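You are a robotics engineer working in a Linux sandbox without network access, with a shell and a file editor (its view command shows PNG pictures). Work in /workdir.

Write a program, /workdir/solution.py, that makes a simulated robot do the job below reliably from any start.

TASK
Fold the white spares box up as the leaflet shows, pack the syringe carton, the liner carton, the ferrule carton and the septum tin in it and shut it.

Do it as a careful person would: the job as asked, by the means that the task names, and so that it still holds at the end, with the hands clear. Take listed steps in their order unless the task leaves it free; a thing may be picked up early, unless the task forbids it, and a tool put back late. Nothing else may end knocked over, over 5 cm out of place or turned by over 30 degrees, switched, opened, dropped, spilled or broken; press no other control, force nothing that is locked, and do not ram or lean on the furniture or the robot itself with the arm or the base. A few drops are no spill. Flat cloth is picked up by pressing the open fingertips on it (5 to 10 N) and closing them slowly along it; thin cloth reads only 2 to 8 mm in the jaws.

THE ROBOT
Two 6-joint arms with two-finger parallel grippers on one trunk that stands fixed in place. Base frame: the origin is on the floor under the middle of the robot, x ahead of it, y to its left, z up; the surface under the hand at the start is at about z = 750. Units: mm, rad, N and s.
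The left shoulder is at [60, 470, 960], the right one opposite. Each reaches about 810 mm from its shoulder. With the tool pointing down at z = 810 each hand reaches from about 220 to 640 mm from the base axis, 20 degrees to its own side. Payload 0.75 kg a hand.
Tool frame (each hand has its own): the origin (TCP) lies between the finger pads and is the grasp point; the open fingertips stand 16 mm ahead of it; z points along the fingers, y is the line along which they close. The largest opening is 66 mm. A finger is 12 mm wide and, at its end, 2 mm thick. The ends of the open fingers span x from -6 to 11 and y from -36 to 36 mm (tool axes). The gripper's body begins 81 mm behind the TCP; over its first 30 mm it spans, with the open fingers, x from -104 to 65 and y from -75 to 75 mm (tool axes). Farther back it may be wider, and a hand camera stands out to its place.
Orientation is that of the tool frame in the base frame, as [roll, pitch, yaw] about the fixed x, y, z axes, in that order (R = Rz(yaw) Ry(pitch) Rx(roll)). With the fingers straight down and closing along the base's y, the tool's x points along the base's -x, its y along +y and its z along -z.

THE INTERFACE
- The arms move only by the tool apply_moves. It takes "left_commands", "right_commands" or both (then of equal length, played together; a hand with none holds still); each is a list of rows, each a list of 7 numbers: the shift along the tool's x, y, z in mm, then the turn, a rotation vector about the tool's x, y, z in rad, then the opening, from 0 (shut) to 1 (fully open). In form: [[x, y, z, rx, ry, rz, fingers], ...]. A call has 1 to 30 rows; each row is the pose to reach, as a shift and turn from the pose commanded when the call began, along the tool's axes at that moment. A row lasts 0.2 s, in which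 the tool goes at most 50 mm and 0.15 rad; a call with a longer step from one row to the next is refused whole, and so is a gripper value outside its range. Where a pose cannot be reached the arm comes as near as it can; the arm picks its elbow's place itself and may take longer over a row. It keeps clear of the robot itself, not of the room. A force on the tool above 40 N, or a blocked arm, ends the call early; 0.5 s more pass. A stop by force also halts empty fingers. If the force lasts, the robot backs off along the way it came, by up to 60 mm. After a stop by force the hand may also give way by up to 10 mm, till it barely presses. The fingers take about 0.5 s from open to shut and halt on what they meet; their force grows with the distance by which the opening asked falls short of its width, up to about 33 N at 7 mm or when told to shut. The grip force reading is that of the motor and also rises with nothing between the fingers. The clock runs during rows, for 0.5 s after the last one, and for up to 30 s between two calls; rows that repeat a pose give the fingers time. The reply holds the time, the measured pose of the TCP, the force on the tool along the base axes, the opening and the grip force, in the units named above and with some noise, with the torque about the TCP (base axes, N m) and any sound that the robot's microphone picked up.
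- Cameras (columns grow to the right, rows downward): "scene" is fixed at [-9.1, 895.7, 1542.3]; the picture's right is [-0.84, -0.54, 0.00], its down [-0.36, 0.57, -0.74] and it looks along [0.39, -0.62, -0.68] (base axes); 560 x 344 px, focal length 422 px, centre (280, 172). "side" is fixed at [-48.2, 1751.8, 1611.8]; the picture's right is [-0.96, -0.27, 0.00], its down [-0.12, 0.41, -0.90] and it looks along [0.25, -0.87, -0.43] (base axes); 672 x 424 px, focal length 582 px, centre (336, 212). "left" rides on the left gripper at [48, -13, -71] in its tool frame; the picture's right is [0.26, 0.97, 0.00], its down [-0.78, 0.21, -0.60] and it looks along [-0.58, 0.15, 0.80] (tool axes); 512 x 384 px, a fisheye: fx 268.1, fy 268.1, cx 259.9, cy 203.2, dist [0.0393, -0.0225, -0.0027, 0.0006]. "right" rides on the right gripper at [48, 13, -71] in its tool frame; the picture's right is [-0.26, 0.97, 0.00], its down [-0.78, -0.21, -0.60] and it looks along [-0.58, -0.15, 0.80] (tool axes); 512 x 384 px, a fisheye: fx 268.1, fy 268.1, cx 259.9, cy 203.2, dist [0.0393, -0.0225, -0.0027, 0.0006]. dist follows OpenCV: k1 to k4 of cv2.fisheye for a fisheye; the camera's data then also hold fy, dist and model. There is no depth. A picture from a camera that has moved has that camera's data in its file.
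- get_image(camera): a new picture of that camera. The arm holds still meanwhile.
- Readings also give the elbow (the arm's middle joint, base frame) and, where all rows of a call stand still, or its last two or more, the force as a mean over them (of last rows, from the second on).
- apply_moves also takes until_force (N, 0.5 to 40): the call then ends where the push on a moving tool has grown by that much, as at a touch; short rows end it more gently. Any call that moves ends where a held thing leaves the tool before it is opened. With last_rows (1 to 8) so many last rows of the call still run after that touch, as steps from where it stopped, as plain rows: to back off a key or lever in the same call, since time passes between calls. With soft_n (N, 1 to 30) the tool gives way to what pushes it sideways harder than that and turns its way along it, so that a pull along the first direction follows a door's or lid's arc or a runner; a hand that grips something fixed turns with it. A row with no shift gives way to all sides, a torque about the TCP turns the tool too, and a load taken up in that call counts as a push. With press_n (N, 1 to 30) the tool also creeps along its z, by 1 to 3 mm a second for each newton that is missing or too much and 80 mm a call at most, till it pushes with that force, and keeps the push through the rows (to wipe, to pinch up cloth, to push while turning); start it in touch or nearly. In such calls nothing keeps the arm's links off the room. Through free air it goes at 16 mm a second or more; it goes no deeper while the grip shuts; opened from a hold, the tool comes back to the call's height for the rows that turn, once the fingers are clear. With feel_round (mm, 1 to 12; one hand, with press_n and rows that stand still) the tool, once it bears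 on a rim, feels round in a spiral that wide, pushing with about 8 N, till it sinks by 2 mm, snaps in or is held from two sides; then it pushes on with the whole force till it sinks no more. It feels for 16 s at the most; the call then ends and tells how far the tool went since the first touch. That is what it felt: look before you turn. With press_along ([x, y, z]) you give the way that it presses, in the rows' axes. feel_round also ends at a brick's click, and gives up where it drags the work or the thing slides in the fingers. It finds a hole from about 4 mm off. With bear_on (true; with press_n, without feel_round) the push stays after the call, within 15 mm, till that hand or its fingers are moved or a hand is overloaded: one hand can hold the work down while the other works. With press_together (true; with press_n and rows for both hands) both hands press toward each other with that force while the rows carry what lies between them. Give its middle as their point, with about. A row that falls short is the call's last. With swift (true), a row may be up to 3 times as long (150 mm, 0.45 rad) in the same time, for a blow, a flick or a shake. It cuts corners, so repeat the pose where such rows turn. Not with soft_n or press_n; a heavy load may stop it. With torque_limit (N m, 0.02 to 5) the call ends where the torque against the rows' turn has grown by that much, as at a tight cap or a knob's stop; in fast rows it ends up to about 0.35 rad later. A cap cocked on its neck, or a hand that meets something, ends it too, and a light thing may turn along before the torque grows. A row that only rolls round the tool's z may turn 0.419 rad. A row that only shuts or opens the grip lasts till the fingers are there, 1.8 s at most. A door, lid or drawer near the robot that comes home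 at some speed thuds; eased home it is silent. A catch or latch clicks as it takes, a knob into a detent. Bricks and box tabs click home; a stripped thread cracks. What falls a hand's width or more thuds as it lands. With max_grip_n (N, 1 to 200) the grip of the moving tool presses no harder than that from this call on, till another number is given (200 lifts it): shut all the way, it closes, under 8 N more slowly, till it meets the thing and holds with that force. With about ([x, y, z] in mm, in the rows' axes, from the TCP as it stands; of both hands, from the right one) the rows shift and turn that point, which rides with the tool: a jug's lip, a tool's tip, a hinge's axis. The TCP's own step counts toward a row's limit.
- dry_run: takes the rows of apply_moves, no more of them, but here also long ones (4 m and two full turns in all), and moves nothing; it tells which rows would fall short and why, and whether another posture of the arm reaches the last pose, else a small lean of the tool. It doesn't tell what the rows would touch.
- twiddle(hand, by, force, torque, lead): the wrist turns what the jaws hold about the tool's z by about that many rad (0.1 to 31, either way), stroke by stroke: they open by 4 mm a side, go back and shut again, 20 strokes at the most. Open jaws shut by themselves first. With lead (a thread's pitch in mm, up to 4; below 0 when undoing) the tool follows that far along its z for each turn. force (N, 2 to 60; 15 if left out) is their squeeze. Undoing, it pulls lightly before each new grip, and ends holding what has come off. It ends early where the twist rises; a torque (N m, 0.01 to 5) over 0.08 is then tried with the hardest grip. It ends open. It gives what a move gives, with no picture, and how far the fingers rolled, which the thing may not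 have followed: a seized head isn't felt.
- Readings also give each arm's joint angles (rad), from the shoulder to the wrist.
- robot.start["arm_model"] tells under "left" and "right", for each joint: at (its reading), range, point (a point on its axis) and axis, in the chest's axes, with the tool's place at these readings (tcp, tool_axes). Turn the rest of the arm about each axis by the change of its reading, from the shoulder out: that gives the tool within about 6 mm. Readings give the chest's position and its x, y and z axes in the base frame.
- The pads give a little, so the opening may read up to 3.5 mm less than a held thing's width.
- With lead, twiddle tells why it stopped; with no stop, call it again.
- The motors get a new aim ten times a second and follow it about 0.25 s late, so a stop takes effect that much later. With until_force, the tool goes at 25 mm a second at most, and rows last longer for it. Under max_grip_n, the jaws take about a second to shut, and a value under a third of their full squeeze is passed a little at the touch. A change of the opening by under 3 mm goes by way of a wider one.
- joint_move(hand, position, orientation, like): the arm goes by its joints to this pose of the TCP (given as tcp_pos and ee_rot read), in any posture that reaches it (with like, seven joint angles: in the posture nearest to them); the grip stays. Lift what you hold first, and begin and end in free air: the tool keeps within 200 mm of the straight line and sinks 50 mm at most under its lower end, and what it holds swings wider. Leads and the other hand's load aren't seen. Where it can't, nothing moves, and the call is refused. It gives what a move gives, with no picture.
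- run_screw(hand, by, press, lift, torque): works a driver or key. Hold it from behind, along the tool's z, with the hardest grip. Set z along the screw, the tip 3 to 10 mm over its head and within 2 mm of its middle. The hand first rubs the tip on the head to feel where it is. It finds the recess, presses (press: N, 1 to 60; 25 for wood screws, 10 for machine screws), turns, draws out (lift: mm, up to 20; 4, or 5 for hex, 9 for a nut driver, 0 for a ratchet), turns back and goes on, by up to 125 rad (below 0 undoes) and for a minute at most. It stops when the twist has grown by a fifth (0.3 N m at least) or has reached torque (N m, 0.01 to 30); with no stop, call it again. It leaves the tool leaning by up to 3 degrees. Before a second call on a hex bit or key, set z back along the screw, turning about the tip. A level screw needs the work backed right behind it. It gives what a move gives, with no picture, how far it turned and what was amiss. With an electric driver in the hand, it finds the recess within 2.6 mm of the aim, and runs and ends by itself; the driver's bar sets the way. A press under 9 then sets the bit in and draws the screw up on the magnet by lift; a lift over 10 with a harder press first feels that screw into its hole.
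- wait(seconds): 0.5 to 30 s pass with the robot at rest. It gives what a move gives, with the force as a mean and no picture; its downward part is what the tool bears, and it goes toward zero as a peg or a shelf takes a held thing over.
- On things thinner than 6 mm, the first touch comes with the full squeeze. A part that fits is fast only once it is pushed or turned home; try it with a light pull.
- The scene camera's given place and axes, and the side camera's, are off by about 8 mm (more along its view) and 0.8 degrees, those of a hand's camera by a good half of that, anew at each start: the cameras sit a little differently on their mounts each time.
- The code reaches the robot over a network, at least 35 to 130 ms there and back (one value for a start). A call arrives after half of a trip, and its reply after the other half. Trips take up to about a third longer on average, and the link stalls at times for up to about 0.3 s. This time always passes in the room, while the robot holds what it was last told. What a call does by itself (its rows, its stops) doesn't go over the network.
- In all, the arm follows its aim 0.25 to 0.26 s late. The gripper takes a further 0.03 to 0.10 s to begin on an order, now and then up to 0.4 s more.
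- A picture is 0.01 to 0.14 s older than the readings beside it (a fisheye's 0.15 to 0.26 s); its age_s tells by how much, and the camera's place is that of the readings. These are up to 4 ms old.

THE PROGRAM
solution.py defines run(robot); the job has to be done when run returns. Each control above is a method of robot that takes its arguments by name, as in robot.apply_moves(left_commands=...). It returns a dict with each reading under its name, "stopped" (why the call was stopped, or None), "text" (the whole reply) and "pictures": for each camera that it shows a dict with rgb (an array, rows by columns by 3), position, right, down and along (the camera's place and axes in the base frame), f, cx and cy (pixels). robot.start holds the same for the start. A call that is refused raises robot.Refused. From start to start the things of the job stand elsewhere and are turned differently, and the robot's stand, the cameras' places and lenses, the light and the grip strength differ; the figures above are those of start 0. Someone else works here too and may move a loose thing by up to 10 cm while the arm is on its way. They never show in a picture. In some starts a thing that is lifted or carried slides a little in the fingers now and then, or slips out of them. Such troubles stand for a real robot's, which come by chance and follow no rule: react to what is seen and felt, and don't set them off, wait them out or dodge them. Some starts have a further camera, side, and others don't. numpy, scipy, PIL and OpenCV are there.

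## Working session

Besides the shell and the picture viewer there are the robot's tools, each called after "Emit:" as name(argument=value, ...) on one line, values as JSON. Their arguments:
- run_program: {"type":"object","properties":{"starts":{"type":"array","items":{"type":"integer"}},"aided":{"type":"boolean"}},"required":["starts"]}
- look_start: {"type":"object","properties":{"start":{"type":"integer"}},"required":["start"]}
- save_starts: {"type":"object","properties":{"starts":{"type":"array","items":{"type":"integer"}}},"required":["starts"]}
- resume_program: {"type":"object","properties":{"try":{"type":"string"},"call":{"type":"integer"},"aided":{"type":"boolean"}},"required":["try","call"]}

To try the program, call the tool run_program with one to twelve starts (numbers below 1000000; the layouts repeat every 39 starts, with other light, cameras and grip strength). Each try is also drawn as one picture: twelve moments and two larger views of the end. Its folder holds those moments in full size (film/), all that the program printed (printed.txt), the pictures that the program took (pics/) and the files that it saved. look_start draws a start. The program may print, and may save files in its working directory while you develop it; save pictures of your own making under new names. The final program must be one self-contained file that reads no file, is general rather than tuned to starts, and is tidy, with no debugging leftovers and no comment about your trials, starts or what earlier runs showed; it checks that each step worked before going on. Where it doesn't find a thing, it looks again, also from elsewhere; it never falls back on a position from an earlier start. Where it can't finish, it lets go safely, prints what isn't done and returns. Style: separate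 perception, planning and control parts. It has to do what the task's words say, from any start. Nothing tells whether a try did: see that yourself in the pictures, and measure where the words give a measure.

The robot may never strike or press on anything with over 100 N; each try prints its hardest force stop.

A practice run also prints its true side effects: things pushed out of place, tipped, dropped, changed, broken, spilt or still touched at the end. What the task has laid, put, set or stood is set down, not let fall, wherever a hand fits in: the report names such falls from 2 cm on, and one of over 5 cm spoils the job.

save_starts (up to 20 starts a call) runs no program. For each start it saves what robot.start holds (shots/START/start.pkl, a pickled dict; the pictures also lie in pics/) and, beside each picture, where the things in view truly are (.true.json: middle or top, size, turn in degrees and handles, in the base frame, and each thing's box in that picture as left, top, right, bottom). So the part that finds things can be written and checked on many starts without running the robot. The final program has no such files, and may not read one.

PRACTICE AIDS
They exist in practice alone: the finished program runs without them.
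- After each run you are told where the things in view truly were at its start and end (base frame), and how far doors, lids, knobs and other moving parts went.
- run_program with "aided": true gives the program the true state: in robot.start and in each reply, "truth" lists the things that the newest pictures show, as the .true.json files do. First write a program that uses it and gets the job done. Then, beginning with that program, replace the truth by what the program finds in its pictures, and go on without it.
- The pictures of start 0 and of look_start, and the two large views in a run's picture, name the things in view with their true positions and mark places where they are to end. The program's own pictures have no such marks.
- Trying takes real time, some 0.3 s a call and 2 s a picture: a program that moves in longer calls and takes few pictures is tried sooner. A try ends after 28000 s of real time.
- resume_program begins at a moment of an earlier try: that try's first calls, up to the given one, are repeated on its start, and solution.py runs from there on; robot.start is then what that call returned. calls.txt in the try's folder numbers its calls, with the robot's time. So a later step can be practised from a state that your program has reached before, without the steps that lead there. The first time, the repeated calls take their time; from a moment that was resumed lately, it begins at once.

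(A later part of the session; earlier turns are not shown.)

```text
Trying again to lock the front wall: stopped in row 4 (left hand): the force on the tool passed its limit at 41 N (the readings are from after the stop); the commanded pose is now the measured one
Trouble in locking the front wall: could not lock the front wall
Trying again to lock the front wall: stopped in row 2 (left hand): the force on the tool passed its limit at 40 N (the readings are from after the stop); the commanded pose is now the measured one
Trying again to lock the front wall: stopped in row 4 (left hand): the force on the tool passed its limit at 42 N (the readings are from after the stop); the commanded pose is now the measured one
Trying again to lock the front wall: stopped in row 4 (left hand): the force on the tool passed its limit at 40 N (the readings are from after the stop); the commanded pose is now the measured one
Trying again to lock the front wall: stopped in row 4 (left hand): the force on the tool passed its limit at 40 N (the readings are from after the stop); the commanded pose is now the measured one
Trying again to lock the front wall: stopped in row 2 (left hand): the force on the tool passed its limit at 51 N (the readings are from after the stop); the commanded pose is now the measured one
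Trying again to lock the front wall: stopped in row 4 (left hand): the force on the tool passed its limit at 42 N (the readings are from after the stop); the commanded pose is now the measured one
Trouble in locking the front wall: could not lock the front wall
Not done: locking the front wall, raising the back wall, folding the wings and the flap, packing the four things, shutting the lid

start 1162: the program ran to its end; ended at 1556 s after 712 calls; force stops 3, the hardest at 40 N; side effects: none; picture: runs/101_start1162/film.png
truly, at the start (base frame, mm): white spares box middle [442.0, 306.0, 751.0], turned 0.0 degrees; syringe carton middle [509.0, -12.0, 764.0], turned -39.0 degrees; white spares box inside top [442.0, 308.0, 753.0], turned 0.0 degrees; liner carton middle [450.0, -67.0, 763.0], turned -44.0 degrees; ferrule carton middle [371.0, -109.0, 763.0], turned -37.0 degrees; septum tin middle [437.0, -166.0, 764.0], turned -41.0 degrees; grey picking tray middle [452.0, -79.0, 756.0], turned -41.0 degrees; white spares box left front ear middle [323.0, 199.0, 751.0], turned to -0.0 degrees (shut 90.0, open 0.0); white spares box inner wall middle [441.0, 139.0, 751.0], turned to -0.0 degrees (shut 90.0, open 0.0); white spares box left side middle [324.0, 307.0, 751.0], turned to 0.0 degrees (shut 90.0, open 0.0); white spares box wall top middle [441.0, 168.0, 751.0], turned to -0.0 degrees (shut 90.0, open 0.0); white spares box front wall middle [441.0, 198.0, 751.0], turned to -0.0 degrees (shut 90.0, open 0.0); headspace cap middle [655.0, -14.0, 821.0], turned -90.0 degrees; headspace cap middle [663.0, 38.0, 821.0], turned -90.0 degrees; headspace vial middle [655.0, -14.0, 787.0], turned -90.0 degrees; lab beaker middle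 [665.0, -100.0, 797.0], turned -90.0 degrees
truly, at the end (base frame, mm): white spares box middle [427.0, 170.0, 751.0], turned -12.0 degrees; syringe carton middle [421.0, 148.0, 763.0], turned -9.0 degrees; white spares box inside top [427.0, 172.0, 753.0], turned -12.0 degrees; liner carton middle [390.0, 198.0, 762.0], turned -9.0 degrees; ferrule carton middle [428.0, 173.0, 782.0], turned 171.0 degrees; white spares box lid flap middle [413.0, 103.0, 812.0], turned to 92.8 degrees (shut 90.0, open 0.0); white spares box left front ear middle [350.0, 106.0, 778.0], turned to 89.6 degrees (shut 90.0, open 0.0); white spares box wall top middle [411.0, 93.0, 805.0], turned to 83.3 degrees (shut 90.0, open 0.0); white spares box left lid wing middle [342.0, 190.0, 800.0], turned to 88.1 degrees (shut 90.0, open 0.0); white spares box front wall middle [411.0, 90.0, 778.0], turned to 89.5 degrees (shut 90.0, open 0.0); white spares box inner wall middle [412.0, 97.0, 779.0], turned to 95.8 degrees (shut 90.0, open 0.0); white spares box left side middle [337.0, 189.0, 778.0], turned to 89.9 degrees (shut 90.0, open 0.0); white spares box lid middle [429.0, 180.0, 819.0], turned to 82.2 degrees (shut 90.0, open 0.0); microfibre cloth middle [363.0, -462.0, 753.0], its own corners [[264.0, -360.0, 753.0], [259.0, -554.0, 753.0], [455.0, -561.0, 753.0], [460.0, -366.0, 754.0]], 100% lying open; white spares box right front ear middle [473.0, 81.0, 779.0], turned to 89.6 degrees (shut 90.0, open 0.0); grey picking tray middle [453.0, -83.0, 756.0], turned -41.0 degrees
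truly, parts that move: white spares box left front ear turns from 90 (shut) to 0 (open) degrees: -0 at the start, -16.4 to 160.4 on the way, 89.6 at the end; white spares box inner wall turns from 90 (shut) to 0 (open) degrees: -0 at the start, -0 to 108.9 on the way, 95.8 at the end; white spares box left side turns from 90 (shut) to 0 (open) degrees: 0 at the start, 0 to 143.8 on the way, 89.9 at the end; white spares box wall top turns from 90 (shut) to 0 (open) degrees: -0 at the start, -0 to 87.8 on the way, 83.3 at the end; white spares box front wall turns from 90 (shut) to 0 (open) degrees: -0 at the start, -0 to 95.8 on the way, 89.5 at the end; white spares box left back ear turns from 90 (shut) to 0 (open) degrees: 0 at the start, -16.7 to 160.3 on the way, 89.4 at the end; white spares box back wall turns from 90 (shut) to 0 (open) degrees: -0 at the start, -1.5 to 90.6 on the way, 86.7 at the end; white spares box right side turns from 90 (shut) to 0 (open) degrees: 0 at the start, 0 to 139 on the way, 88.8 at the end
Trying again to lock the front wall: stopped in row 4 (left hand): the force on the tool passed its limit at 40 N (the readings are from after the stop); the commanded pose is now the measured one
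Trying again to pack the ferrule carton: no hold on the ferrule carton
Trying again to shut the lid: stopped in row 8 (right hand): the force on the tool passed its limit at 40 N (the readings are from after the stop); the commanded pose is now the measured one
Trying again to shut the lid: stopped in row 16 (left hand): the force on the tool passed its limit at 40 N (the readings are from after the stop); the commanded pose is now the measured one
Trouble in shutting the lid: could not shut the lid
Trouble in shutting the lid: could not shut the lid
Not done: shutting the lid

start 1197: the program ran to its end; ended at 1250 s after 586 calls; force stops 0; side effects: none; picture: runs/101_start1197/film.png
truly, at the start (base frame, mm): white spares box middle [404.0, 256.0, 751.0], turned -8.0 degrees; syringe carton middle [502.0, -40.0, 764.0], turned -25.0 degrees; white spares box inside top [404.0, 258.0, 753.0], turned -8.0 degrees; liner carton middle [457.0, -107.0, 763.0], turned -30.0 degrees; ferrule carton middle [390.0, -168.0, 763.0], turned -23.0 degrees; septum tin middle [468.0, -207.0, 764.0], turned -27.0 degrees; grey picking tray middle [462.0, -119.0, 756.0], turned -27.0 degrees; white spares box inner wall middle [380.0, 90.0, 751.0], turned to -0.0 degrees (shut 90.0, open 0.0); white spares box front wall middle [389.0, 149.0, 751.0], turned to -0.0 degrees (shut 90.0, open 0.0); white spares box left side middle [287.0, 273.0, 751.0], turned to 0.0 degrees (shut 90.0, open 0.0); white spares box left front ear middle [272.0, 166.0, 751.0], turned to -0.0 degrees (shut 90.0, open 0.0); white spares box wall top middle [384.0, 119.0, 751.0], turned to -0.0 degrees (shut 90.0, open 0.0); white spares box back wall middle [419.0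, 363.0, 751.0], turned to -0.0 degrees (shut 90.0, open 0.0); white spares box right side middle [521.0, 239.0, 751.0], turned to 0.0 degrees (shut 90.0, open 0.0); white spares box left back ear middle [302.0, 379.0, 751.0], turned to 0.0 degrees (shut 90.0, open 0.0); white spares box right front ear middle [505.0, 133.0, 751.0], turned to -0.0 degrees (shut 90.0, open 0.0)
truly, at the end (base frame, mm): white spares box middle [384.0, 212.0, 751.0], turned -1.0 degrees; syringe carton middle [388.0, 170.0, 763.0], turned -4.0 degrees; white spares box inside top [384.0, 213.0, 753.0], turned -1.0 degrees; liner carton middle [355.0, 223.0, 762.0], turned -1.0 degrees; ferrule carton middle [385.0, 265.0, 762.0], turned 179.0 degrees; septum tin middle [435.0, 228.0, 763.0], turned -173.0 degrees; white spares box left front ear middle [321.0, 134.0, 778.0], turned to 89.6 degrees (shut 90.0, open 0.0); white spares box wall top middle [383.0, 133.0, 805.0], turned to 79.5 degrees (shut 90.0, open 0.0); white spares box front wall middle [383.0, 130.0, 778.0], turned to 89.6 degrees (shut 90.0, open 0.0); white spares box inner wall middle [383.0, 137.0, 780.0], turned to 99.6 degrees (shut 90.0, open 0.0); white spares box lid flap middle [383.0, 141.0, 779.0], turned to 87.5 degrees (shut 90.0, open 0.0); white spares box left lid wing middle [297.0, 216.0, 782.0], turned to 90.8 degrees (shut 90.0, open 0.0); white spares box left side middle [292.0, 213.0, 778.0], turned to 89.4 degrees (shut 90.0, open 0.0); white spares box lid middle [384.0, 218.0, 803.0], turned to 92.5 degrees (shut 90.0, open 0.0); white spares box right front ear middle [446.0, 133.0, 778.0], turned to 89.6 degrees (shut 90.0, open 0.0); white spares box left back ear middle [323.0, 291.0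, 778.0], turned to 89.5 degrees (shut 90.0, open 0.0)
truly, parts that move: white spares box inner wall turns from 90 (shut) to 0 (open) degrees: -0 at the start, -0 to 117.8 on the way, 99.6 at the end; white spares box front wall turns from 90 (shut) to 0 (open) degrees: -0 at the start, -0 to 92.9 on the way, 89.6 at the end; white spares box left side turns from 90 (shut) to 0 (open) degrees: 0 at the start, 0 to 143.7 on the way, 89.4 at the end; white spares box left front ear turns from 90 (shut) to 0 (open) degrees: -0 at the start, -16.2 to 158.4 on the way, 89.6 at the end; white spares box wall top turns from 90 (shut) to 0 (open) degrees: -0 at the start, -0.1 to 79.7 on the way, 79.5 at the end; white spares box back wall turns from 90 (shut) to 0 (open) degrees: -0 at the start, -1.4 to 90.6 on the way, 88.6 at the end; white spares box right side turns from 90 (shut) to 0 (open) degrees: 0 at the start, 0 to 143.4 on the way, 89.4 at the end; white spares box left back ear turns from 90 (shut) to 0 (open) degrees: 0 at the start, -16.5 to 159.1 on the way, 89.5 at the end
Trying again to lock the front wall: the box cannot be made out
Trying again to pack the ferrule carton: no hold on the ferrule carton
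The box is folded, packed and shut.

start 1216: the program ran to its end; ended at 1076 s after 517 calls; force stops 0; side effects: none; picture: runs/101_start1216/film.png
truly, at the start (base frame, mm): white spares box middle [377.0, 279.0, 751.0], turned 0.0 degrees; syringe carton middle [330.0, -60.0, 764.0], turned 101.0 degrees; white spares box inside top [377.0, 281.0, 753.0], turned 0.0 degrees; liner carton middle [411.0, -57.0, 763.0], turned 96.0 degrees; ferrule carton middle [499.0, -75.0, 763.0], turned 103.0 degrees; septum tin middle [485.0, 10.0, 764.0], turned 99.0 degrees; grey picking tray middle [417.0, -46.0, 756.0], turned 99.0 degrees; white spares box right side middle [495.0, 279.0, 751.0], turned to 0.0 degrees (shut 90.0, open 0.0); white spares box inner wall middle [376.0, 111.0, 751.0], turned to -0.0 degrees (shut 90.0, open 0.0); headspace cap middle [605.0, -64.0, 821.0], turned -90.0 degrees; white spares box back wall middle [377.0, 387.0, 751.0], turned to -0.0 degrees (shut 90.0, open 0.0); white spares box front wall middle [377.0, 171.0, 751.0], turned to -0.0 degrees (shut 90.0, open 0.0); white spares box right back ear middle [495.0, 386.0, 751.0], turned to 0.0 degrees (shut 90.0, open 0.0); headspace cap middle [613.0, -12.0, 821.0], turned -90.0 degrees; white spares box right front ear middle [495.0, 171.0, 751.0], turned to -0.0 degrees (shut 90.0, open 0.0); white spares box wall top middle [376.0, 141.0, 751.0], turned to -0.0 degrees (shut 90.0, open 0.0)
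truly, at the end (base frame, mm): white spares box middle [385.0, 214.0, 751.0], turned -3.0 degrees; syringe carton middle [379.0, 179.0, 763.0], turned -3.0 degrees; white spares box inside top [385.0, 216.0, 753.0], turned -3.0 degrees; liner carton middle [355.0, 228.0, 762.0], turned -4.0 degrees; ferrule carton middle [382.0, 270.0, 762.0], turned -4.0 degrees; septum tin middle [435.0, 232.0, 763.0], turned -169.0 degrees; white spares box left front ear middle [318.0, 139.0, 778.0], turned to 89.6 degrees (shut 90.0, open 0.0); white spares box wall top middle [380.0, 136.0, 805.0], turned to 80.6 degrees (shut 90.0, open 0.0); white spares box front wall middle [380.0, 132.0, 778.0], turned to 89.5 degrees (shut 90.0, open 0.0); white spares box inner wall middle [380.0, 139.0, 779.0], turned to 98.5 degrees (shut 90.0, open 0.0); white spares box lid flap middle [381.0, 143.0, 777.0], turned to 86.9 degrees (shut 90.0, open 0.0); white spares box left side middle [293.0, 219.0, 778.0], turned to 89.5 degrees (shut 90.0, open 0.0); white spares box left lid wing middle [298.0, 222.0, 781.0], turned to 90.6 degrees (shut 90.0, open 0.0); white spares box lid middle [385.0, 220.0, 802.0], turned to 93.1 degrees (shut 90.0, open 0.0); white spares box right front ear middle [442.0, 132.0, 778.0], turned to 89.6 degrees (shut 90.0, open 0.0); grey picking tray middle [419.0, -42.0, 756.0], turned 100.0 degrees
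truly, parts that move: white spares box right side turns from 90 (shut) to 0 (open) degrees: 0 at the start, 0 to 143.8 on the way, 89.6 at the end; white spares box inner wall turns from 90 (shut) to 0 (open) degrees: -0 at the start, -0 to 116.2 on the way, 98.5 at the end; white spares box back wall turns from 90 (shut) to 0 (open) degrees: -0 at the start, -1.3 to 90.6 on the way, 88.8 at the end; white spares box front wall turns from 90 (shut) to 0 (open) degrees: -0 at the start, -0 to 92.8 on the way, 89.5 at the end; white spares box right back ear turns from 90 (shut) to 0 (open) degrees: 0 at the start, -16.7 to 159 on the way, 91.3 at the end; white spares box right front ear turns from 90 (shut) to 0 (open) degrees: -0 at the start, -16.5 to 160.2 on the way, 89.6 at the end; white spares box wall top turns from 90 (shut) to 0 (open) degrees: -0 at the start, -0 to 81.1 on the way, 80.6 at the end; white spares box left side turns from 90 (shut) to 0 (open) degrees: 0 at the start, 0 to 142.2 on the way, 89.5 at the end
The box is folded, packed and shut.

start 1265: the program ran to its end; ended at 1241 s after 624 calls; force stops 11, the hardest at 42 N; side effects: none; picture: runs/101_start1265/film.png
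truly, at the start (base frame, mm): white spares box middle [490.0, 296.0, 751.0], turned 0.0 degrees; syringe carton middle [456.0, -182.0, 764.0], turned 156.0 degrees; white spares box inside top [490.0, 298.0, 753.0], turned 0.0 degrees; liner carton middle [500.0, -115.0, 763.0], turned 151.0 degrees; ferrule carton middle [565.0, -53.0, 763.0], turned 158.0 degrees; septum tin middle [487.0, -15.0, 764.0], turned 154.0 degrees; white spares box left front ear middle [372.0, 188.0, 751.0], turned to -0.0 degrees (shut 90.0, open 0.0); white spares box left side middle [372.0, 296.0, 751.0], turned to 0.0 degrees (shut 90.0, open 0.0); white spares box front wall middle [490.0, 188.0, 751.0], turned to -0.0 degrees (shut 90.0, open 0.0); white spares box wall top middle [490.0, 158.0, 751.0], turned to -0.0 degrees (shut 90.0, open 0.0); white spares box inner wall middle [490.0, 128.0, 751.0], turned to -0.0 degrees (shut 90.0, open 0.0); white spares box left back ear middle [372.0, 403.0, 751.0], turned to 0.0 degrees (shut 90.0, open 0.0); white spares box back wall middle [490.0, 404.0, 751.0], turned to -0.0 degrees (shut 90.0, open 0.0); white spares box right front ear middle [608.0, 188.0, 751.0], turned to -0.0 degrees (shut 90.0, open 0.0); white spares box right side middle [608.0, 296.0, 751.0], turned to 0.0 degrees (shut 90.0, open 0.0); grey picking tray middle [494.0, -103.0, 756.0], turned 154.0 degrees
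truly, at the end (base frame, mm): white spares box middle [392.0, 224.0, 752.0], turned -18.0 degrees; syringe carton middle [456.0, -182.0, 764.0], turned 156.0 degrees; white spares box inside top [392.0, 226.0, 753.0], turned -18.0 degrees; liner carton middle [500.0, -115.0, 763.0], turned 151.0 degrees; ferrule carton middle [565.0, -53.0, 763.0], turned 158.0 degrees; septum tin middle [487.0, -15.0, 764.0], turned 154.0 degrees; white spares box inner wall middle [359.0, 127.0, 821.0], turned to 33.9 degrees (shut 90.0, open 0.0); white spares box wall top middle [355.0, 114.0, 795.0], turned to 38.6 degrees (shut 90.0, open 0.0); white spares box right back ear middle [482.0, 283.0, 782.0], turned to 76.6 degrees (shut 90.0, open 0.0); white spares box front wall middle [360.0, 130.0, 772.0], turned to 49.2 degrees (shut 90.0, open 0.0); white spares box left back ear middle [356.0, 325.0, 781.0], turned to 77.8 degrees (shut 90.0, open 0.0); white spares box left front ear middle [305.0, 170.0, 781.0], turned to 88.5 degrees (shut 90.0, open 0.0); white spares box back wall middle [426.0, 327.0, 752.0], turned to -0.0 degrees (shut 90.0, open 0.0); white spares box right side middle [482.0, 194.0, 778.0], turned to 81.7 degrees (shut 90.0, open 0.0); white spares box lid middle [459.0, 424.0, 751.0], turned to 0.0 degrees (shut 90.0, open 0.0); white spares box right front ear middle [431.0, 130.0, 782.0], turned to 93.4 degrees (shut 90.0, open 0.0)
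truly, parts that move: white spares box left front ear turns from 90 (shut) to 0 (open) degrees: -0 at the start, -13.8 to 154.4 on the way, 88.5 at the end; white spares box left side turns from 90 (shut) to 0 (open) degrees: 0 at the start, 0 to 142.8 on the way, 83.7 at the end; white spares box front wall turns from 90 (shut) to 0 (open) degrees: -0 at the start, -0 to 95.6 on the way, 49.2 at the end; white spares box wall top turns from 90 (shut) to 0 (open) degrees: -0 at the start, -0.1 to 68 on the way, 38.6 at the end; white spares box inner wall turns from 90 (shut) to 0 (open) degrees: -0 at the start, -0 to 63.9 on the way, 33.9 at the end; white spares box left back ear turns from 90 (shut) to 0 (open) degrees: 0 at the start, -14 to 155 on the way, 77.8 at the end; white spares box back wall turns from 90 (shut) to 0 (open) degrees: -0 at the start, -1.7 to 2 on the way, -0 at the end; white spares box right front ear turns from 90 (shut) to 0 (open) degrees: -0 at the start, -6.8 to 158 on the way, 93.4 at the end
Trying again to lock the front wall: stopped in row 4 (left hand): the force on the tool passed its limit at 40 N (the readings are from after the stop); the commanded pose is now the measured one
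Trying again to lock the front wall: stopped in row 2 (left hand): the force on the tool passed its limit at 41 N (the readings are from after the stop); the commanded pose is now the measured one
Trying again to lock the front wall: stopped in row 4 (left hand): the force on the tool passed its limit at 40 N (the readings are from after the stop); the commanded pose is now the measured one
Trying again to lock the front wall: stopped in row 3 (left hand): the force on the tool passed its limit at 40 N (the readings are from after the stop); the commanded pose is now the measured one
Trying again to lock the front wall: stopped in row 3 (left hand): the force on the tool passed its limit at 42 N (the readings are from after the stop); the commanded pose is now the measured one
Trouble in locking the front wall: could not lock the front wall
Trying again to lock the front wall: stopped in row 4 (left hand): the force on the tool passed its limit at 40 N (the readings are from after the stop); the commanded pose is now the measured one
Trying again to lock the front wall: stopped in row 4 (left hand): the force on the tool passed its limit at 40 N (the readings are from after the stop); the commanded pose is now the measured one
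Trying again to lock the front wall: stopped in row 2 (left hand): the force on the tool passed its limit at 40 N (the readings are from after the stop); the commanded pose is now the measured one
Trying again to lock the front wall: stopped in row 4 (left hand): the force on the tool passed its limit at 40 N (the readings are from after the stop); the commanded pose is now the measured one
Trying again to lock the front wall: stopped in row 2 (left hand): the force on the tool passed its limit at 40 N (the readings are from after the stop); the commanded pose is now the measured one
Trying again to lock the front wall: stopped in row 2 (left hand): the force on the tool passed its limit at 40 N (the readings are from after the stop); the commanded pose is now the measured one
Trouble in locking the front wall: could not lock the front wall
Not done: locking the front wall, raising the back wall, folding the wings and the flap, packing the four things, shutting the lid

start 1319: the program ran to its end; ended at 1103 s after 521 calls; force stops 0; side effects: none; picture: runs/101_start1319/film.png
truly, at the start (base frame, mm): white spares box middle [481.0, 277.0, 751.0], turned 8.0 degrees; syringe carton middle [591.0, -89.0, 764.0], turned -93.0 degrees; white spares box inside top [480.0, 278.0, 753.0], turned 8.0 degrees; liner carton middle [512.0, -72.0, 763.0], turned -98.0 degrees; ferrule carton middle [431.0, -33.0, 763.0], turned -91.0 degrees; septum tin middle [423.0, -119.0, 764.0], turned -95.0 degrees; grey picking tray middle [503.0, -81.0, 756.0], turned -95.0 degrees; white spares box left side middle [364.0, 259.0, 751.0], turned to 0.0 degrees (shut 90.0, open 0.0); white spares box left front ear middle [380.0, 153.0, 751.0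], turned to -0.0 degrees (shut 90.0, open 0.0); white spares box front wall middle [497.0, 169.0, 751.0], turned to -0.0 degrees (shut 90.0, open 0.0); white spares box left back ear middle [348.0, 366.0, 751.0], turned to 0.0 degrees (shut 90.0, open 0.0); white spares box wall top middle [501.0, 140.0, 751.0], turned to -0.0 degrees (shut 90.0, open 0.0); white spares box inner wall middle [505.0, 111.0, 751.0], turned to -0.0 degrees (shut 90.0, open 0.0); white spares box back wall middle [465.0, 384.0, 751.0], turned to -0.0 degrees (shut 90.0, open 0.0); white spares box right side middle [598.0, 294.0, 751.0], turned to 0.0 degrees (shut 90.0, open 0.0); white spares box right front ear middle [613.0, 188.0, 751.0], turned to -0.0 degrees (shut 90.0, open 0.0)
truly, at the end (base frame, mm): white spares box middle [419.0, 223.0, 751.0], turned -6.0 degrees; syringe carton middle [421.0, 224.0, 783.0], turned 175.0 degrees; white spares box inside top [419.0, 224.0, 753.0], turned -6.0 degrees; liner carton middle [387.0, 210.0, 762.0], turned 174.0 degrees; ferrule carton middle [423.0, 276.0, 762.0], turned 176.0 degrees; septum tin middle [461.0, 231.0, 763.0], turned -39.0 degrees; white spares box left front ear middle [350.0, 151.0, 778.0], turned to 89.6 degrees (shut 90.0, open 0.0); white spares box wall top middle [411.0, 144.0, 805.0], turned to 80.2 degrees (shut 90.0, open 0.0); white spares box front wall middle [411.0, 141.0, 778.0], turned to 89.6 degrees (shut 90.0, open 0.0); white spares box inner wall middle [412.0, 148.0, 780.0], turned to 99.0 degrees (shut 90.0, open 0.0); white spares box lid flap middle [412.0, 153.0, 779.0], turned to 86.1 degrees (shut 90.0, open 0.0); white spares box left side middle [328.0, 232.0, 778.0], turned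 to 90.4 degrees (shut 90.0, open 0.0); white spares box left lid wing middle [334.0, 235.0, 782.0], turned to 92.3 degrees (shut 90.0, open 0.0); white spares box lid middle [420.0, 230.0, 803.0], turned to 93.7 degrees (shut 90.0, open 0.0); white spares box right front ear middle [473.0, 139.0, 777.0], turned to 89.6 degrees (shut 90.0, open 0.0); microfibre cloth middle [412.0, -462.0, 753.0], its own corners [[314.0, -360.0, 753.0], [309.0, -554.0, 753.0], [504.0, -561.0, 753.0], [510.0, -366.0, 754.0]], 100% lying open
truly, parts that move: white spares box left side turns from 90 (shut) to 0 (open) degrees: 0 at the start, 0 to 143.4 on the way, 90.4 at the end; white spares box left front ear turns from 90 (shut) to 0 (open) degrees: -0 at the start, -15.1 to 158.6 on the way, 89.6 at the end; white spares box front wall turns from 90 (shut) to 0 (open) degrees: -0 at the start, -0 to 92.6 on the way, 89.6 at the end; white spares box left back ear turns from 90 (shut) to 0 (open) degrees: 0 at the start, -15.3 to 160.5 on the way, 89.5 at the end; white spares box wall top turns from 90 (shut) to 0 (open) degrees: -0 at the start, -0.1 to 80.9 on the way, 80.2 at the end; white spares box inner wall turns from 90 (shut) to 0 (open) degrees: -0 at the start, -0 to 120 on the way, 99 at the end; white spares box back wall turns from 90 (shut) to 0 (open) degrees: -0 at the start, -1.6 to 90.6 on the way, 87.7 at the end; white spares box right side turns from 90 (shut) to 0 (open) degrees: 0 at the start, 0 to 144 on the way, 91.4 at the end
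Trying again to pack the liner carton: no hold on the liner carton
The box is folded, packed and shut.

start 1340: the program ran to its end; ended at 1118 s after 514 calls; force stops 0; side effects: none; picture: runs/101_start1340/film.png
truly, at the start (base frame, mm): white spares box middle [374.0, 104.0, 751.0], turned -10.0 degrees; syringe carton middle [416.0, -178.0, 764.0], turned -27.0 degrees; white spares box inside top [375.0, 106.0, 753.0], turned -10.0 degrees; liner carton middle [368.0, -243.0, 763.0], turned -32.0 degrees; ferrule carton middle [299.0, -301.0, 763.0], turned -25.0 degrees; septum tin middle [375.0, -343.0, 764.0], turned -29.0 degrees; grey picking tray middle [373.0, -255.0, 756.0], turned -29.0 degrees; white spares box left front ear middle [239.0, 19.0, 751.0], turned to -0.0 degrees (shut 90.0, open 0.0); white spares box front wall middle [355.0, -3.0, 751.0], turned to -0.0 degrees (shut 90.0, open 0.0); white spares box wall top middle [349.0, -32.0, 751.0], turned to -0.0 degrees (shut 90.0, open 0.0); white spares box left side middle [258.0, 125.0, 751.0], turned to 0.0 degrees (shut 90.0, open 0.0); white spares box inner wall middle [344.0, -61.0, 751.0], turned to -0.0 degrees (shut 90.0, open 0.0); cap middle [630.0, -460.0, 879.0], turned -90.0 degrees; white spares box right front ear middle [471.0, -23.0, 751.0], turned to -0.0 degrees (shut 90.0, open 0.0); white spares box left back ear middle [277.0, 231.0, 751.0], turned to 0.0 degrees (shut 90.0, open 0.0); white spares box right side middle [490.0, 83.0, 751.0], turned to 0.0 degrees (shut 90.0, open 0.0)
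truly, at the end (base frame, mm): white spares box middle [366.0, 209.0, 751.0], turned -7.0 degrees; syringe carton middle [363.0, 170.0, 763.0], turned 175.0 degrees; white spares box inside top [367.0, 211.0, 753.0], turned -7.0 degrees; liner carton middle [339.0, 223.0, 762.0], turned -7.0 degrees; ferrule carton middle [374.0, 264.0, 762.0], turned -6.0 degrees; septum tin middle [417.0, 218.0, 763.0], turned -151.0 degrees; white spares box left front ear middle [295.0, 139.0, 778.0], turned to 89.6 degrees (shut 90.0, open 0.0); white spares box wall top middle [357.0, 131.0, 805.0], turned to 81.6 degrees (shut 90.0, open 0.0); white spares box front wall middle [357.0, 128.0, 778.0], turned to 89.5 degrees (shut 90.0, open 0.0); white spares box inner wall middle [358.0, 135.0, 779.0], turned to 97.5 degrees (shut 90.0, open 0.0); white spares box lid flap middle [358.0, 139.0, 777.0], turned to 87.2 degrees (shut 90.0, open 0.0); white spares box left side middle [275.0, 220.0, 778.0], turned to 89.5 degrees (shut 90.0, open 0.0); white spares box left lid wing middle [281.0, 223.0, 781.0], turned to 90.5 degrees (shut 90.0, open 0.0); white spares box lid middle [367.0, 215.0, 802.0], turned to 92.9 degrees (shut 90.0, open 0.0); white spares box right front ear middle [419.0, 124.0, 778.0], turned to 89.6 degrees (shut 90.0, open 0.0); white spares box left back ear middle [314.0, 294.0, 778.0], turned to 90.3 degrees (shut 90.0, open 0.0)
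truly, parts that move: white spares box left front ear turns from 90 (shut) to 0 (open) degrees: -0 at the start, -14.8 to 154.1 on the way, 89.6 at the end; white spares box front wall turns from 90 (shut) to 0 (open) degrees: -0 at the start, -0 to 93.1 on the way, 89.5 at the end; white spares box wall top turns from 90 (shut) to 0 (open) degrees: -0 at the start, -0.1 to 82 on the way, 81.6 at the end; white spares box left side turns from 90 (shut) to 0 (open) degrees: 0 at the start, 0 to 143.3 on the way, 89.5 at the end; white spares box inner wall turns from 90 (shut) to 0 (open) degrees: -0 at the start, -0.1 to 120.9 on the way, 97.5 at the end; white spares box right front ear turns from 90 (shut) to 0 (open) degrees: -0 at the start, -14.7 to 160 on the way, 89.6 at the end; white spares box left back ear turns from 90 (shut) to 0 (open) degrees: 0 at the start, -15 to 159.2 on the way, 90.3 at the end; white spares box right side turns from 90 (shut) to 0 (open) degrees: 0 at the start, 0 to 143.3 on the way, 89.5 at the end
Trying again to pack the liner carton: no hold on the liner carton
The box is folded, packed and shut.

start 1389: the program ran to its end; ended at 1148 s after 523 calls; force stops 1, the hardest at 40 N; side effects: none; picture: runs/101_start1389/film.png
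truly, at the start (base frame, mm): white spares box middle [341.0, 173.0, 751.0], turned 29.0 degrees; syringe carton middle [403.0, -184.0, 764.0], turned 15.0 degrees; white spares box inside top [340.0, 175.0, 753.0], turned 29.0 degrees; liner carton middle [410.0, -264.0, 763.0], turned 10.0 degrees; ferrule carton middle [397.0, -353.0, 763.0], turned 17.0 degrees; septum tin middle [482.0, -334.0, 764.0], turned 13.0 degrees; white spares box front wall middle [393.0, 78.0, 751.0], turned to -0.0 degrees (shut 90.0, open 0.0); white spares box wall top middle [407.0, 52.0, 751.0], turned to -0.0 degrees (shut 90.0, open 0.0); white spares box left front ear middle [289.0, 22.0, 751.0], turned to -0.0 degrees (shut 90.0, open 0.0); white spares box inner wall middle [422.0, 27.0, 751.0], turned to -0.0 degrees (shut 90.0, open 0.0); white spares box left side middle [237.0, 116.0, 751.0], turned to 0.0 degrees (shut 90.0, open 0.0); white spares box right front ear middle [496.0, 136.0, 751.0], turned to -0.0 degrees (shut 90.0, open 0.0); white spares box right side middle [444.0, 230.0, 751.0], turned to -0.0 degrees (shut 90.0, open 0.0); grey picking tray middle [422.0, -269.0, 756.0], turned 13.0 degrees; white spares box back wall middle [288.0, 268.0, 751.0], turned to -0.0 degrees (shut 90.0, open 0.0); white spares box left back ear middle [185.0, 210.0, 751.0], turned to 0.0 degrees (shut 90.0, open 0.0)
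truly, at the end (base frame, mm): white spares box middle [370.0, 223.0, 751.0], turned -13.0 degrees; syringe carton middle [361.0, 186.0, 763.0], turned -10.0 degrees; white spares box inside top [371.0, 225.0, 753.0], turned -13.0 degrees; liner carton middle [345.0, 238.0, 762.0], turned 167.0 degrees; ferrule carton middle [384.0, 277.0, 762.0], turned -13.0 degrees; septum tin middle [424.0, 228.0, 763.0], turned -179.0 degrees; white spares box left front ear middle [292.0, 160.0, 778.0], turned to 89.6 degrees (shut 90.0, open 0.0); white spares box wall top middle [353.0, 147.0, 805.0], turned to 80.7 degrees (shut 90.0, open 0.0); white spares box front wall middle [352.0, 143.0, 778.0], turned to 89.5 degrees (shut 90.0, open 0.0); white spares box inner wall middle [354.0, 150.0, 779.0], turned to 98.4 degrees (shut 90.0, open 0.0); white spares box lid flap middle [355.0, 154.0, 778.0], turned to 87.3 degrees (shut 90.0, open 0.0); white spares box left side middle [281.0, 243.0, 778.0], turned to 89.5 degrees (shut 90.0, open 0.0); white spares box left lid wing middle [286.0, 245.0, 782.0], turned to 90.1 degrees (shut 90.0, open 0.0); white spares box lid middle [371.0, 229.0, 802.0], turned to 92.7 degrees (shut 90.0, open 0.0); white spares box right front ear middle [414.0, 133.0, 778.0], turned to 89.6 degrees (shut 90.0, open 0.0); white spares box left back ear middle [326.0, 313.0, 778.0], turned to 89.5 degrees (shut 90.0, open 0.0)
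truly, parts that move: white spares box front wall turns from 90 (shut) to 0 (open) degrees: -0 at the start, -0 to 93.4 on the way, 89.5 at the end; white spares box wall top turns from 90 (shut) to 0 (open) degrees: -0 at the start, -0.2 to 81.1 on the way, 80.7 at the end; white spares box left front ear turns from 90 (shut) to 0 (open) degrees: -0 at the start, -16.7 to 161.7 on the way, 89.6 at the end; white spares box inner wall turns from 90 (shut) to 0 (open) degrees: -0 at the start, -0 to 110.6 on the way, 98.4 at the end; white spares box left side turns from 90 (shut) to 0 (open) degrees: 0 at the start, 0 to 143.9 on the way, 89.5 at the end; white spares box right front ear turns from 90 (shut) to 0 (open) degrees: -0 at the start, -13.7 to 156.9 on the way, 89.6 at the end; white spares box right side turns from 90 (shut) to 0 (open) degrees: -0 at the start, -0 to 142.7 on the way, 89.5 at the end; white spares box back wall turns from 90 (shut) to 0 (open) degrees: -0 at the start, -0.8 to 90.6 on the way, 88.9 at the end
Trying again to fold a side up: no hold on side_l
Trying again to lock the front wall: stopped in row 4 (left hand): the force on the tool passed its limit at 40 N (the readings are from after the stop); the commanded pose is now the measured one
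The box is folded, packed and shut.
```

```bash
cd /workdir; cat new/k_pack.py; cat new/y_job.py
```

```text
# =====================================================================================
# Control: packing
# =====================================================================================

class Packer(Worker):
    """The left hand lays the things into the box; the right hand brings it those that lie out of its reach."""

    WHOLE = 3.5     # a thing that is seen whole fits its outline within so many mm

    def __init__(self, robot, bench):
        super().__init__(robot, bench)
        self.places = {}

    def plan(self, thing):
        return Packing(self.bench, self.tracker.poses(), [patch for other, patch in self.places.items() if other is not thing])

    def is_in_box(self, thing):
        return thing in self.places and self.plan(thing).inside.holds(self.places[thing], -4)

    def survey(self, thing):
        """Looks for a thing, at first on the tray and then all over the bench, and notes where the others lie."""
        spots = [self.bench.tray.middle + shift for shift in ((0, 0), (-40, 70), (40, -70), (70, 40), (-50, -110))]
        spots += [self.floor[:2, 3], (430, 60), (330, 120), (470, 250), (330, 380), (430, -200), (330, -330)]
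        self.places.pop(thing, None)
        misfits = dict.fromkeys(self.places, self.WHOLE)
        for count, (x, y) in enumerate(spots):
            arm = self.left if y > 0 else self.right
            stands = [Step(tool_pose((max(x - 30, 290), y, z), -Z, Y), FULL_OPENING) for z in (1000, 960, 930)]
            self.park(self.left if arm is self.right else self.right)
            self.robot.go(arm, next((stand for stand in stands if self.bench.ease(arm, [stand]) > 0.1), stands[-1]))
            shot = self.robot.shot(arm)
            for other in THINGS:
                fit = find_thing(shot, other, self.bench)
                if fit and fit[1] < misfits.get(other, np.inf):
                    self.places[other], misfits[other] = fit
            if misfits.get(thing, np.inf) < self.WHOLE + count and (len(self.places) == len(THINGS) or count > 1):
                return
        if thing not in self.places:
            raise Trouble(f"the {thing.name} was not found")

    def locate(self, arm, thing, hold, turn):
        """Looks at a thing from above the hold on it, from several places if need be, till all of it is seen."""
        fits = []
        for height, aside in ((70, 20), (100, 45), (60, 0), (130, 20)):
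            before = self.places[thing]
            above = hold.step(before, turn, FULL_OPENING).raised(height)
            stand = Step(above.T @ pose(None, aside * X), FULL_OPENING)
            self.robot.go(arm, stand if self.bench.ease(arm, [stand]) > 0 else above)
            fit = find_thing(self.robot.shot(arm), thing, self.bench)
            if fit:
                fit[0].yaw = before.yaw + (0 if thing.is_round else wrap(fit[0].yaw - before.yaw, 180))
                fits.append(fit)
                self.places[thing] = min(fits, key=lambda fit: fit[1])[0]
                if fit[1] < self.WHOLE:
                    return
        if not fits:
            del self.places[thing]
            raise Trouble(f"the {thing.name} is no longer where it was")

    def pick(self, arm, thing, hold, turn):
        """Takes a thing up; False if it was found to lie otherwise than planned for."""
        robot, planned = self.robot, self.places[thing]
        self.locate(arm, thing, hold, turn)
        now = self.places[thing]
        has_moved = np.linalg.norm(now.middle - planned.middle) > 20 or abs(now.yaw - planned.yaw) > 12
        if has_moved or np.any(now.size != planned.size):
            return False
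        around = hold.around(now, turn, 7)
        robot.travel(arm, [around.raised(mm) for mm in (45, 28)], speed=120)
        robot.move(arm, [around], speed=50, rest=1)
        robot.open(arm, 0)
        if abs(arm.width + 1.5 - hold.width) > 4:
            raise Trouble(f"no hold on the {thing.name}")
        arm.load = apply(inv(around.T), now.outline(False))
        robot.move(arm, [Step(around.T, 0).raised(34)], speed=90)
        return True

    def set_down(self, arm, hold, turn, place):
        down = hold.step(place, turn, 0)
        self.robot.travel(arm, [down.raised(mm) for mm in (arm.aim.T[2, 3] - down.T[2, 3], 24)], speed=70)
        self.robot.move(arm, [Step(down.T, 0, 3)], speed=30, rest=1)
        arm.load = None
        self.robot.open(arm, hold.width + 5)
        self.robot.move(arm, [Step(arm.aim.T, hold.width + 5).raised(mm) for mm in (24, 75)], speed=90)

    def transfer(self, arm, thing, goal):
        """Takes a thing to the place that goal gives. Should that go wrong with the thing in hand, it is put back."""
        origin = self.places[thing]
        merit, hold, taking, setting = self.plan(thing).transfer(arm, thing, origin, goal())
        if merit < -0.5:
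            raise Trouble(f"the {arm.side} arm cannot get at the {thing.name}")
        self.park(self.right if arm is self.left else self.left)
        if not self.pick(arm, thing, hold, taking):
            return False
        try:
            if arm is self.left:
                self.look(arm, lambda: hold.step(goal(), setting, 0).raised(68))
            else:
                self.robot.go(arm, hold.step(goal(), setting, 0).raised(40))
            self.set_down(arm, hold, setting, goal())
        except Trouble:
            self.put_back(arm, thing, hold, taking)
            raise
        self.places[thing] = goal()
        return True

    def put_back(self, arm, thing, hold, turn):
        try:
            if arm.load is not None and arm.width > hold.width - 8:
                self.robot.go(arm, hold.step(self.places[thing], turn, 0).raised(40))
                self.set_down(arm, hold, turn, self.places[thing])
            else:
                self.places.pop(thing)
        finally:
            arm.load = None

    def lay_in(self, thing):
        def slot():
            return self.plan(thing).slot(thing, self.places[thing].size)

        for _ in range(5):
            if thing not in self.places:
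                self.survey(thing)
            if self.is_in_box(thing):
                return
            plan, origin = self.plan(thing), self.places[thing]
            direct = plan.transfer(self.left, thing, origin, slot())[0]
            is_handy = direct > 0.25 or origin.middle[1] > 130
            merit, spot = (direct, None) if is_handy else plan.handover((self.right, self.left), thing, origin)
            if merit > max(direct, -0.4):
                self.transfer(self.right, thing, lambda: spot)
            elif self.transfer(self.left, thing, slot):
                return

    def see_inside(self):
        """Looks into the box, a second time from elsewhere if a thing that was laid there does not show."""
        unseen = {thing for thing in THINGS if self.is_in_box(thing)}
        for point, along in (((0, 0, 150), (-0.3, 0, -1)), ((-30, 30, 190), (-0.1, -0.1, -1))):
            self.look(self.left, lambda: self.in_box(point, along, Y))
            shot = self.robot.shot(self.left)
            for thing in THINGS:
                fit = find_thing(shot, thing, self.bench)
                if fit and self.plan(thing).inside.distance(fit[0].corners()).min() < 0:
                    self.places[thing] = fit[0]
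                    unseen.discard(thing)
            if not unseen:
                return
        for thing in unseen:
            del self.places[thing]

    def pack(self):
        def packed(thing):
            self.see_inside()
            return self.is_in_box(thing)

        def distance(thing):
            return np.linalg.norm(self.places[thing].middle - self.left.chain.shoulder[:2]) if thing in self.places else np.inf

        self.until(lambda: self.places, lambda: self.survey(THINGS[0]), 2, "find the things to pack")
        for thing in sorted(THINGS, key=distance):
            with suppress(Trouble):     # it may be easier once the others are out of the way
                self.until(lambda: packed(thing), lambda: self.lay_in(thing), 3, f"pack the {thing.name}", act_first=True)
        for thing in THINGS:
            if not self.is_in_box(thing):
                self.until(lambda: packed(thing), lambda: self.lay_in(thing), 4, f"pack the {thing.name}")


# =====================================================================================
# The job
# =====================================================================================

def stages(robot, bench):
    survey, folder, front, lid, packer, closer = (part(robot, bench) for part in (Survey, Folder, FrontWall, Lid, Packer, Closer))
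    return [("setting the cameras", survey.settle_cameras), ("finding the blank", survey.find_blank),
            ("finding the bench's edge", survey.find_edge), ("finding the tray", survey.find_tray),
            ("making room for the box", survey.make_room),
            ("folding the sides and ears", folder.fold_sides_and_ears), ("locking the front wall", front.fold),
            ("raising the back wall", lid.raise_back), ("folding the wings and the flap", lid.fold_wings_and_flap),
            ("packing the four things", packer.pack), ("shutting the lid", closer.shut)]


def carry_out(worker, aim, stage):
    """Does a stage of the job, with a second go after letting everything loose; tells whether it worked."""
    for _ in range(2):
        try:
            stage()
            return True
        except Exception as trouble:    # whatever went wrong, the hands have to let go
            print(f"Trouble in {aim}: {trouble}")
            worker.let_go()
    return False


def run(robot):
    robot, bench = Robot(robot), Workplace()
    todo = stages(robot, bench)
    while todo and carry_out(Worker(robot, bench), *todo[0]):
        todo.pop(0)
    print("Not done: " + ", ".join(aim for aim, _ in todo) if todo else "The box is folded, packed and shut.")
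```

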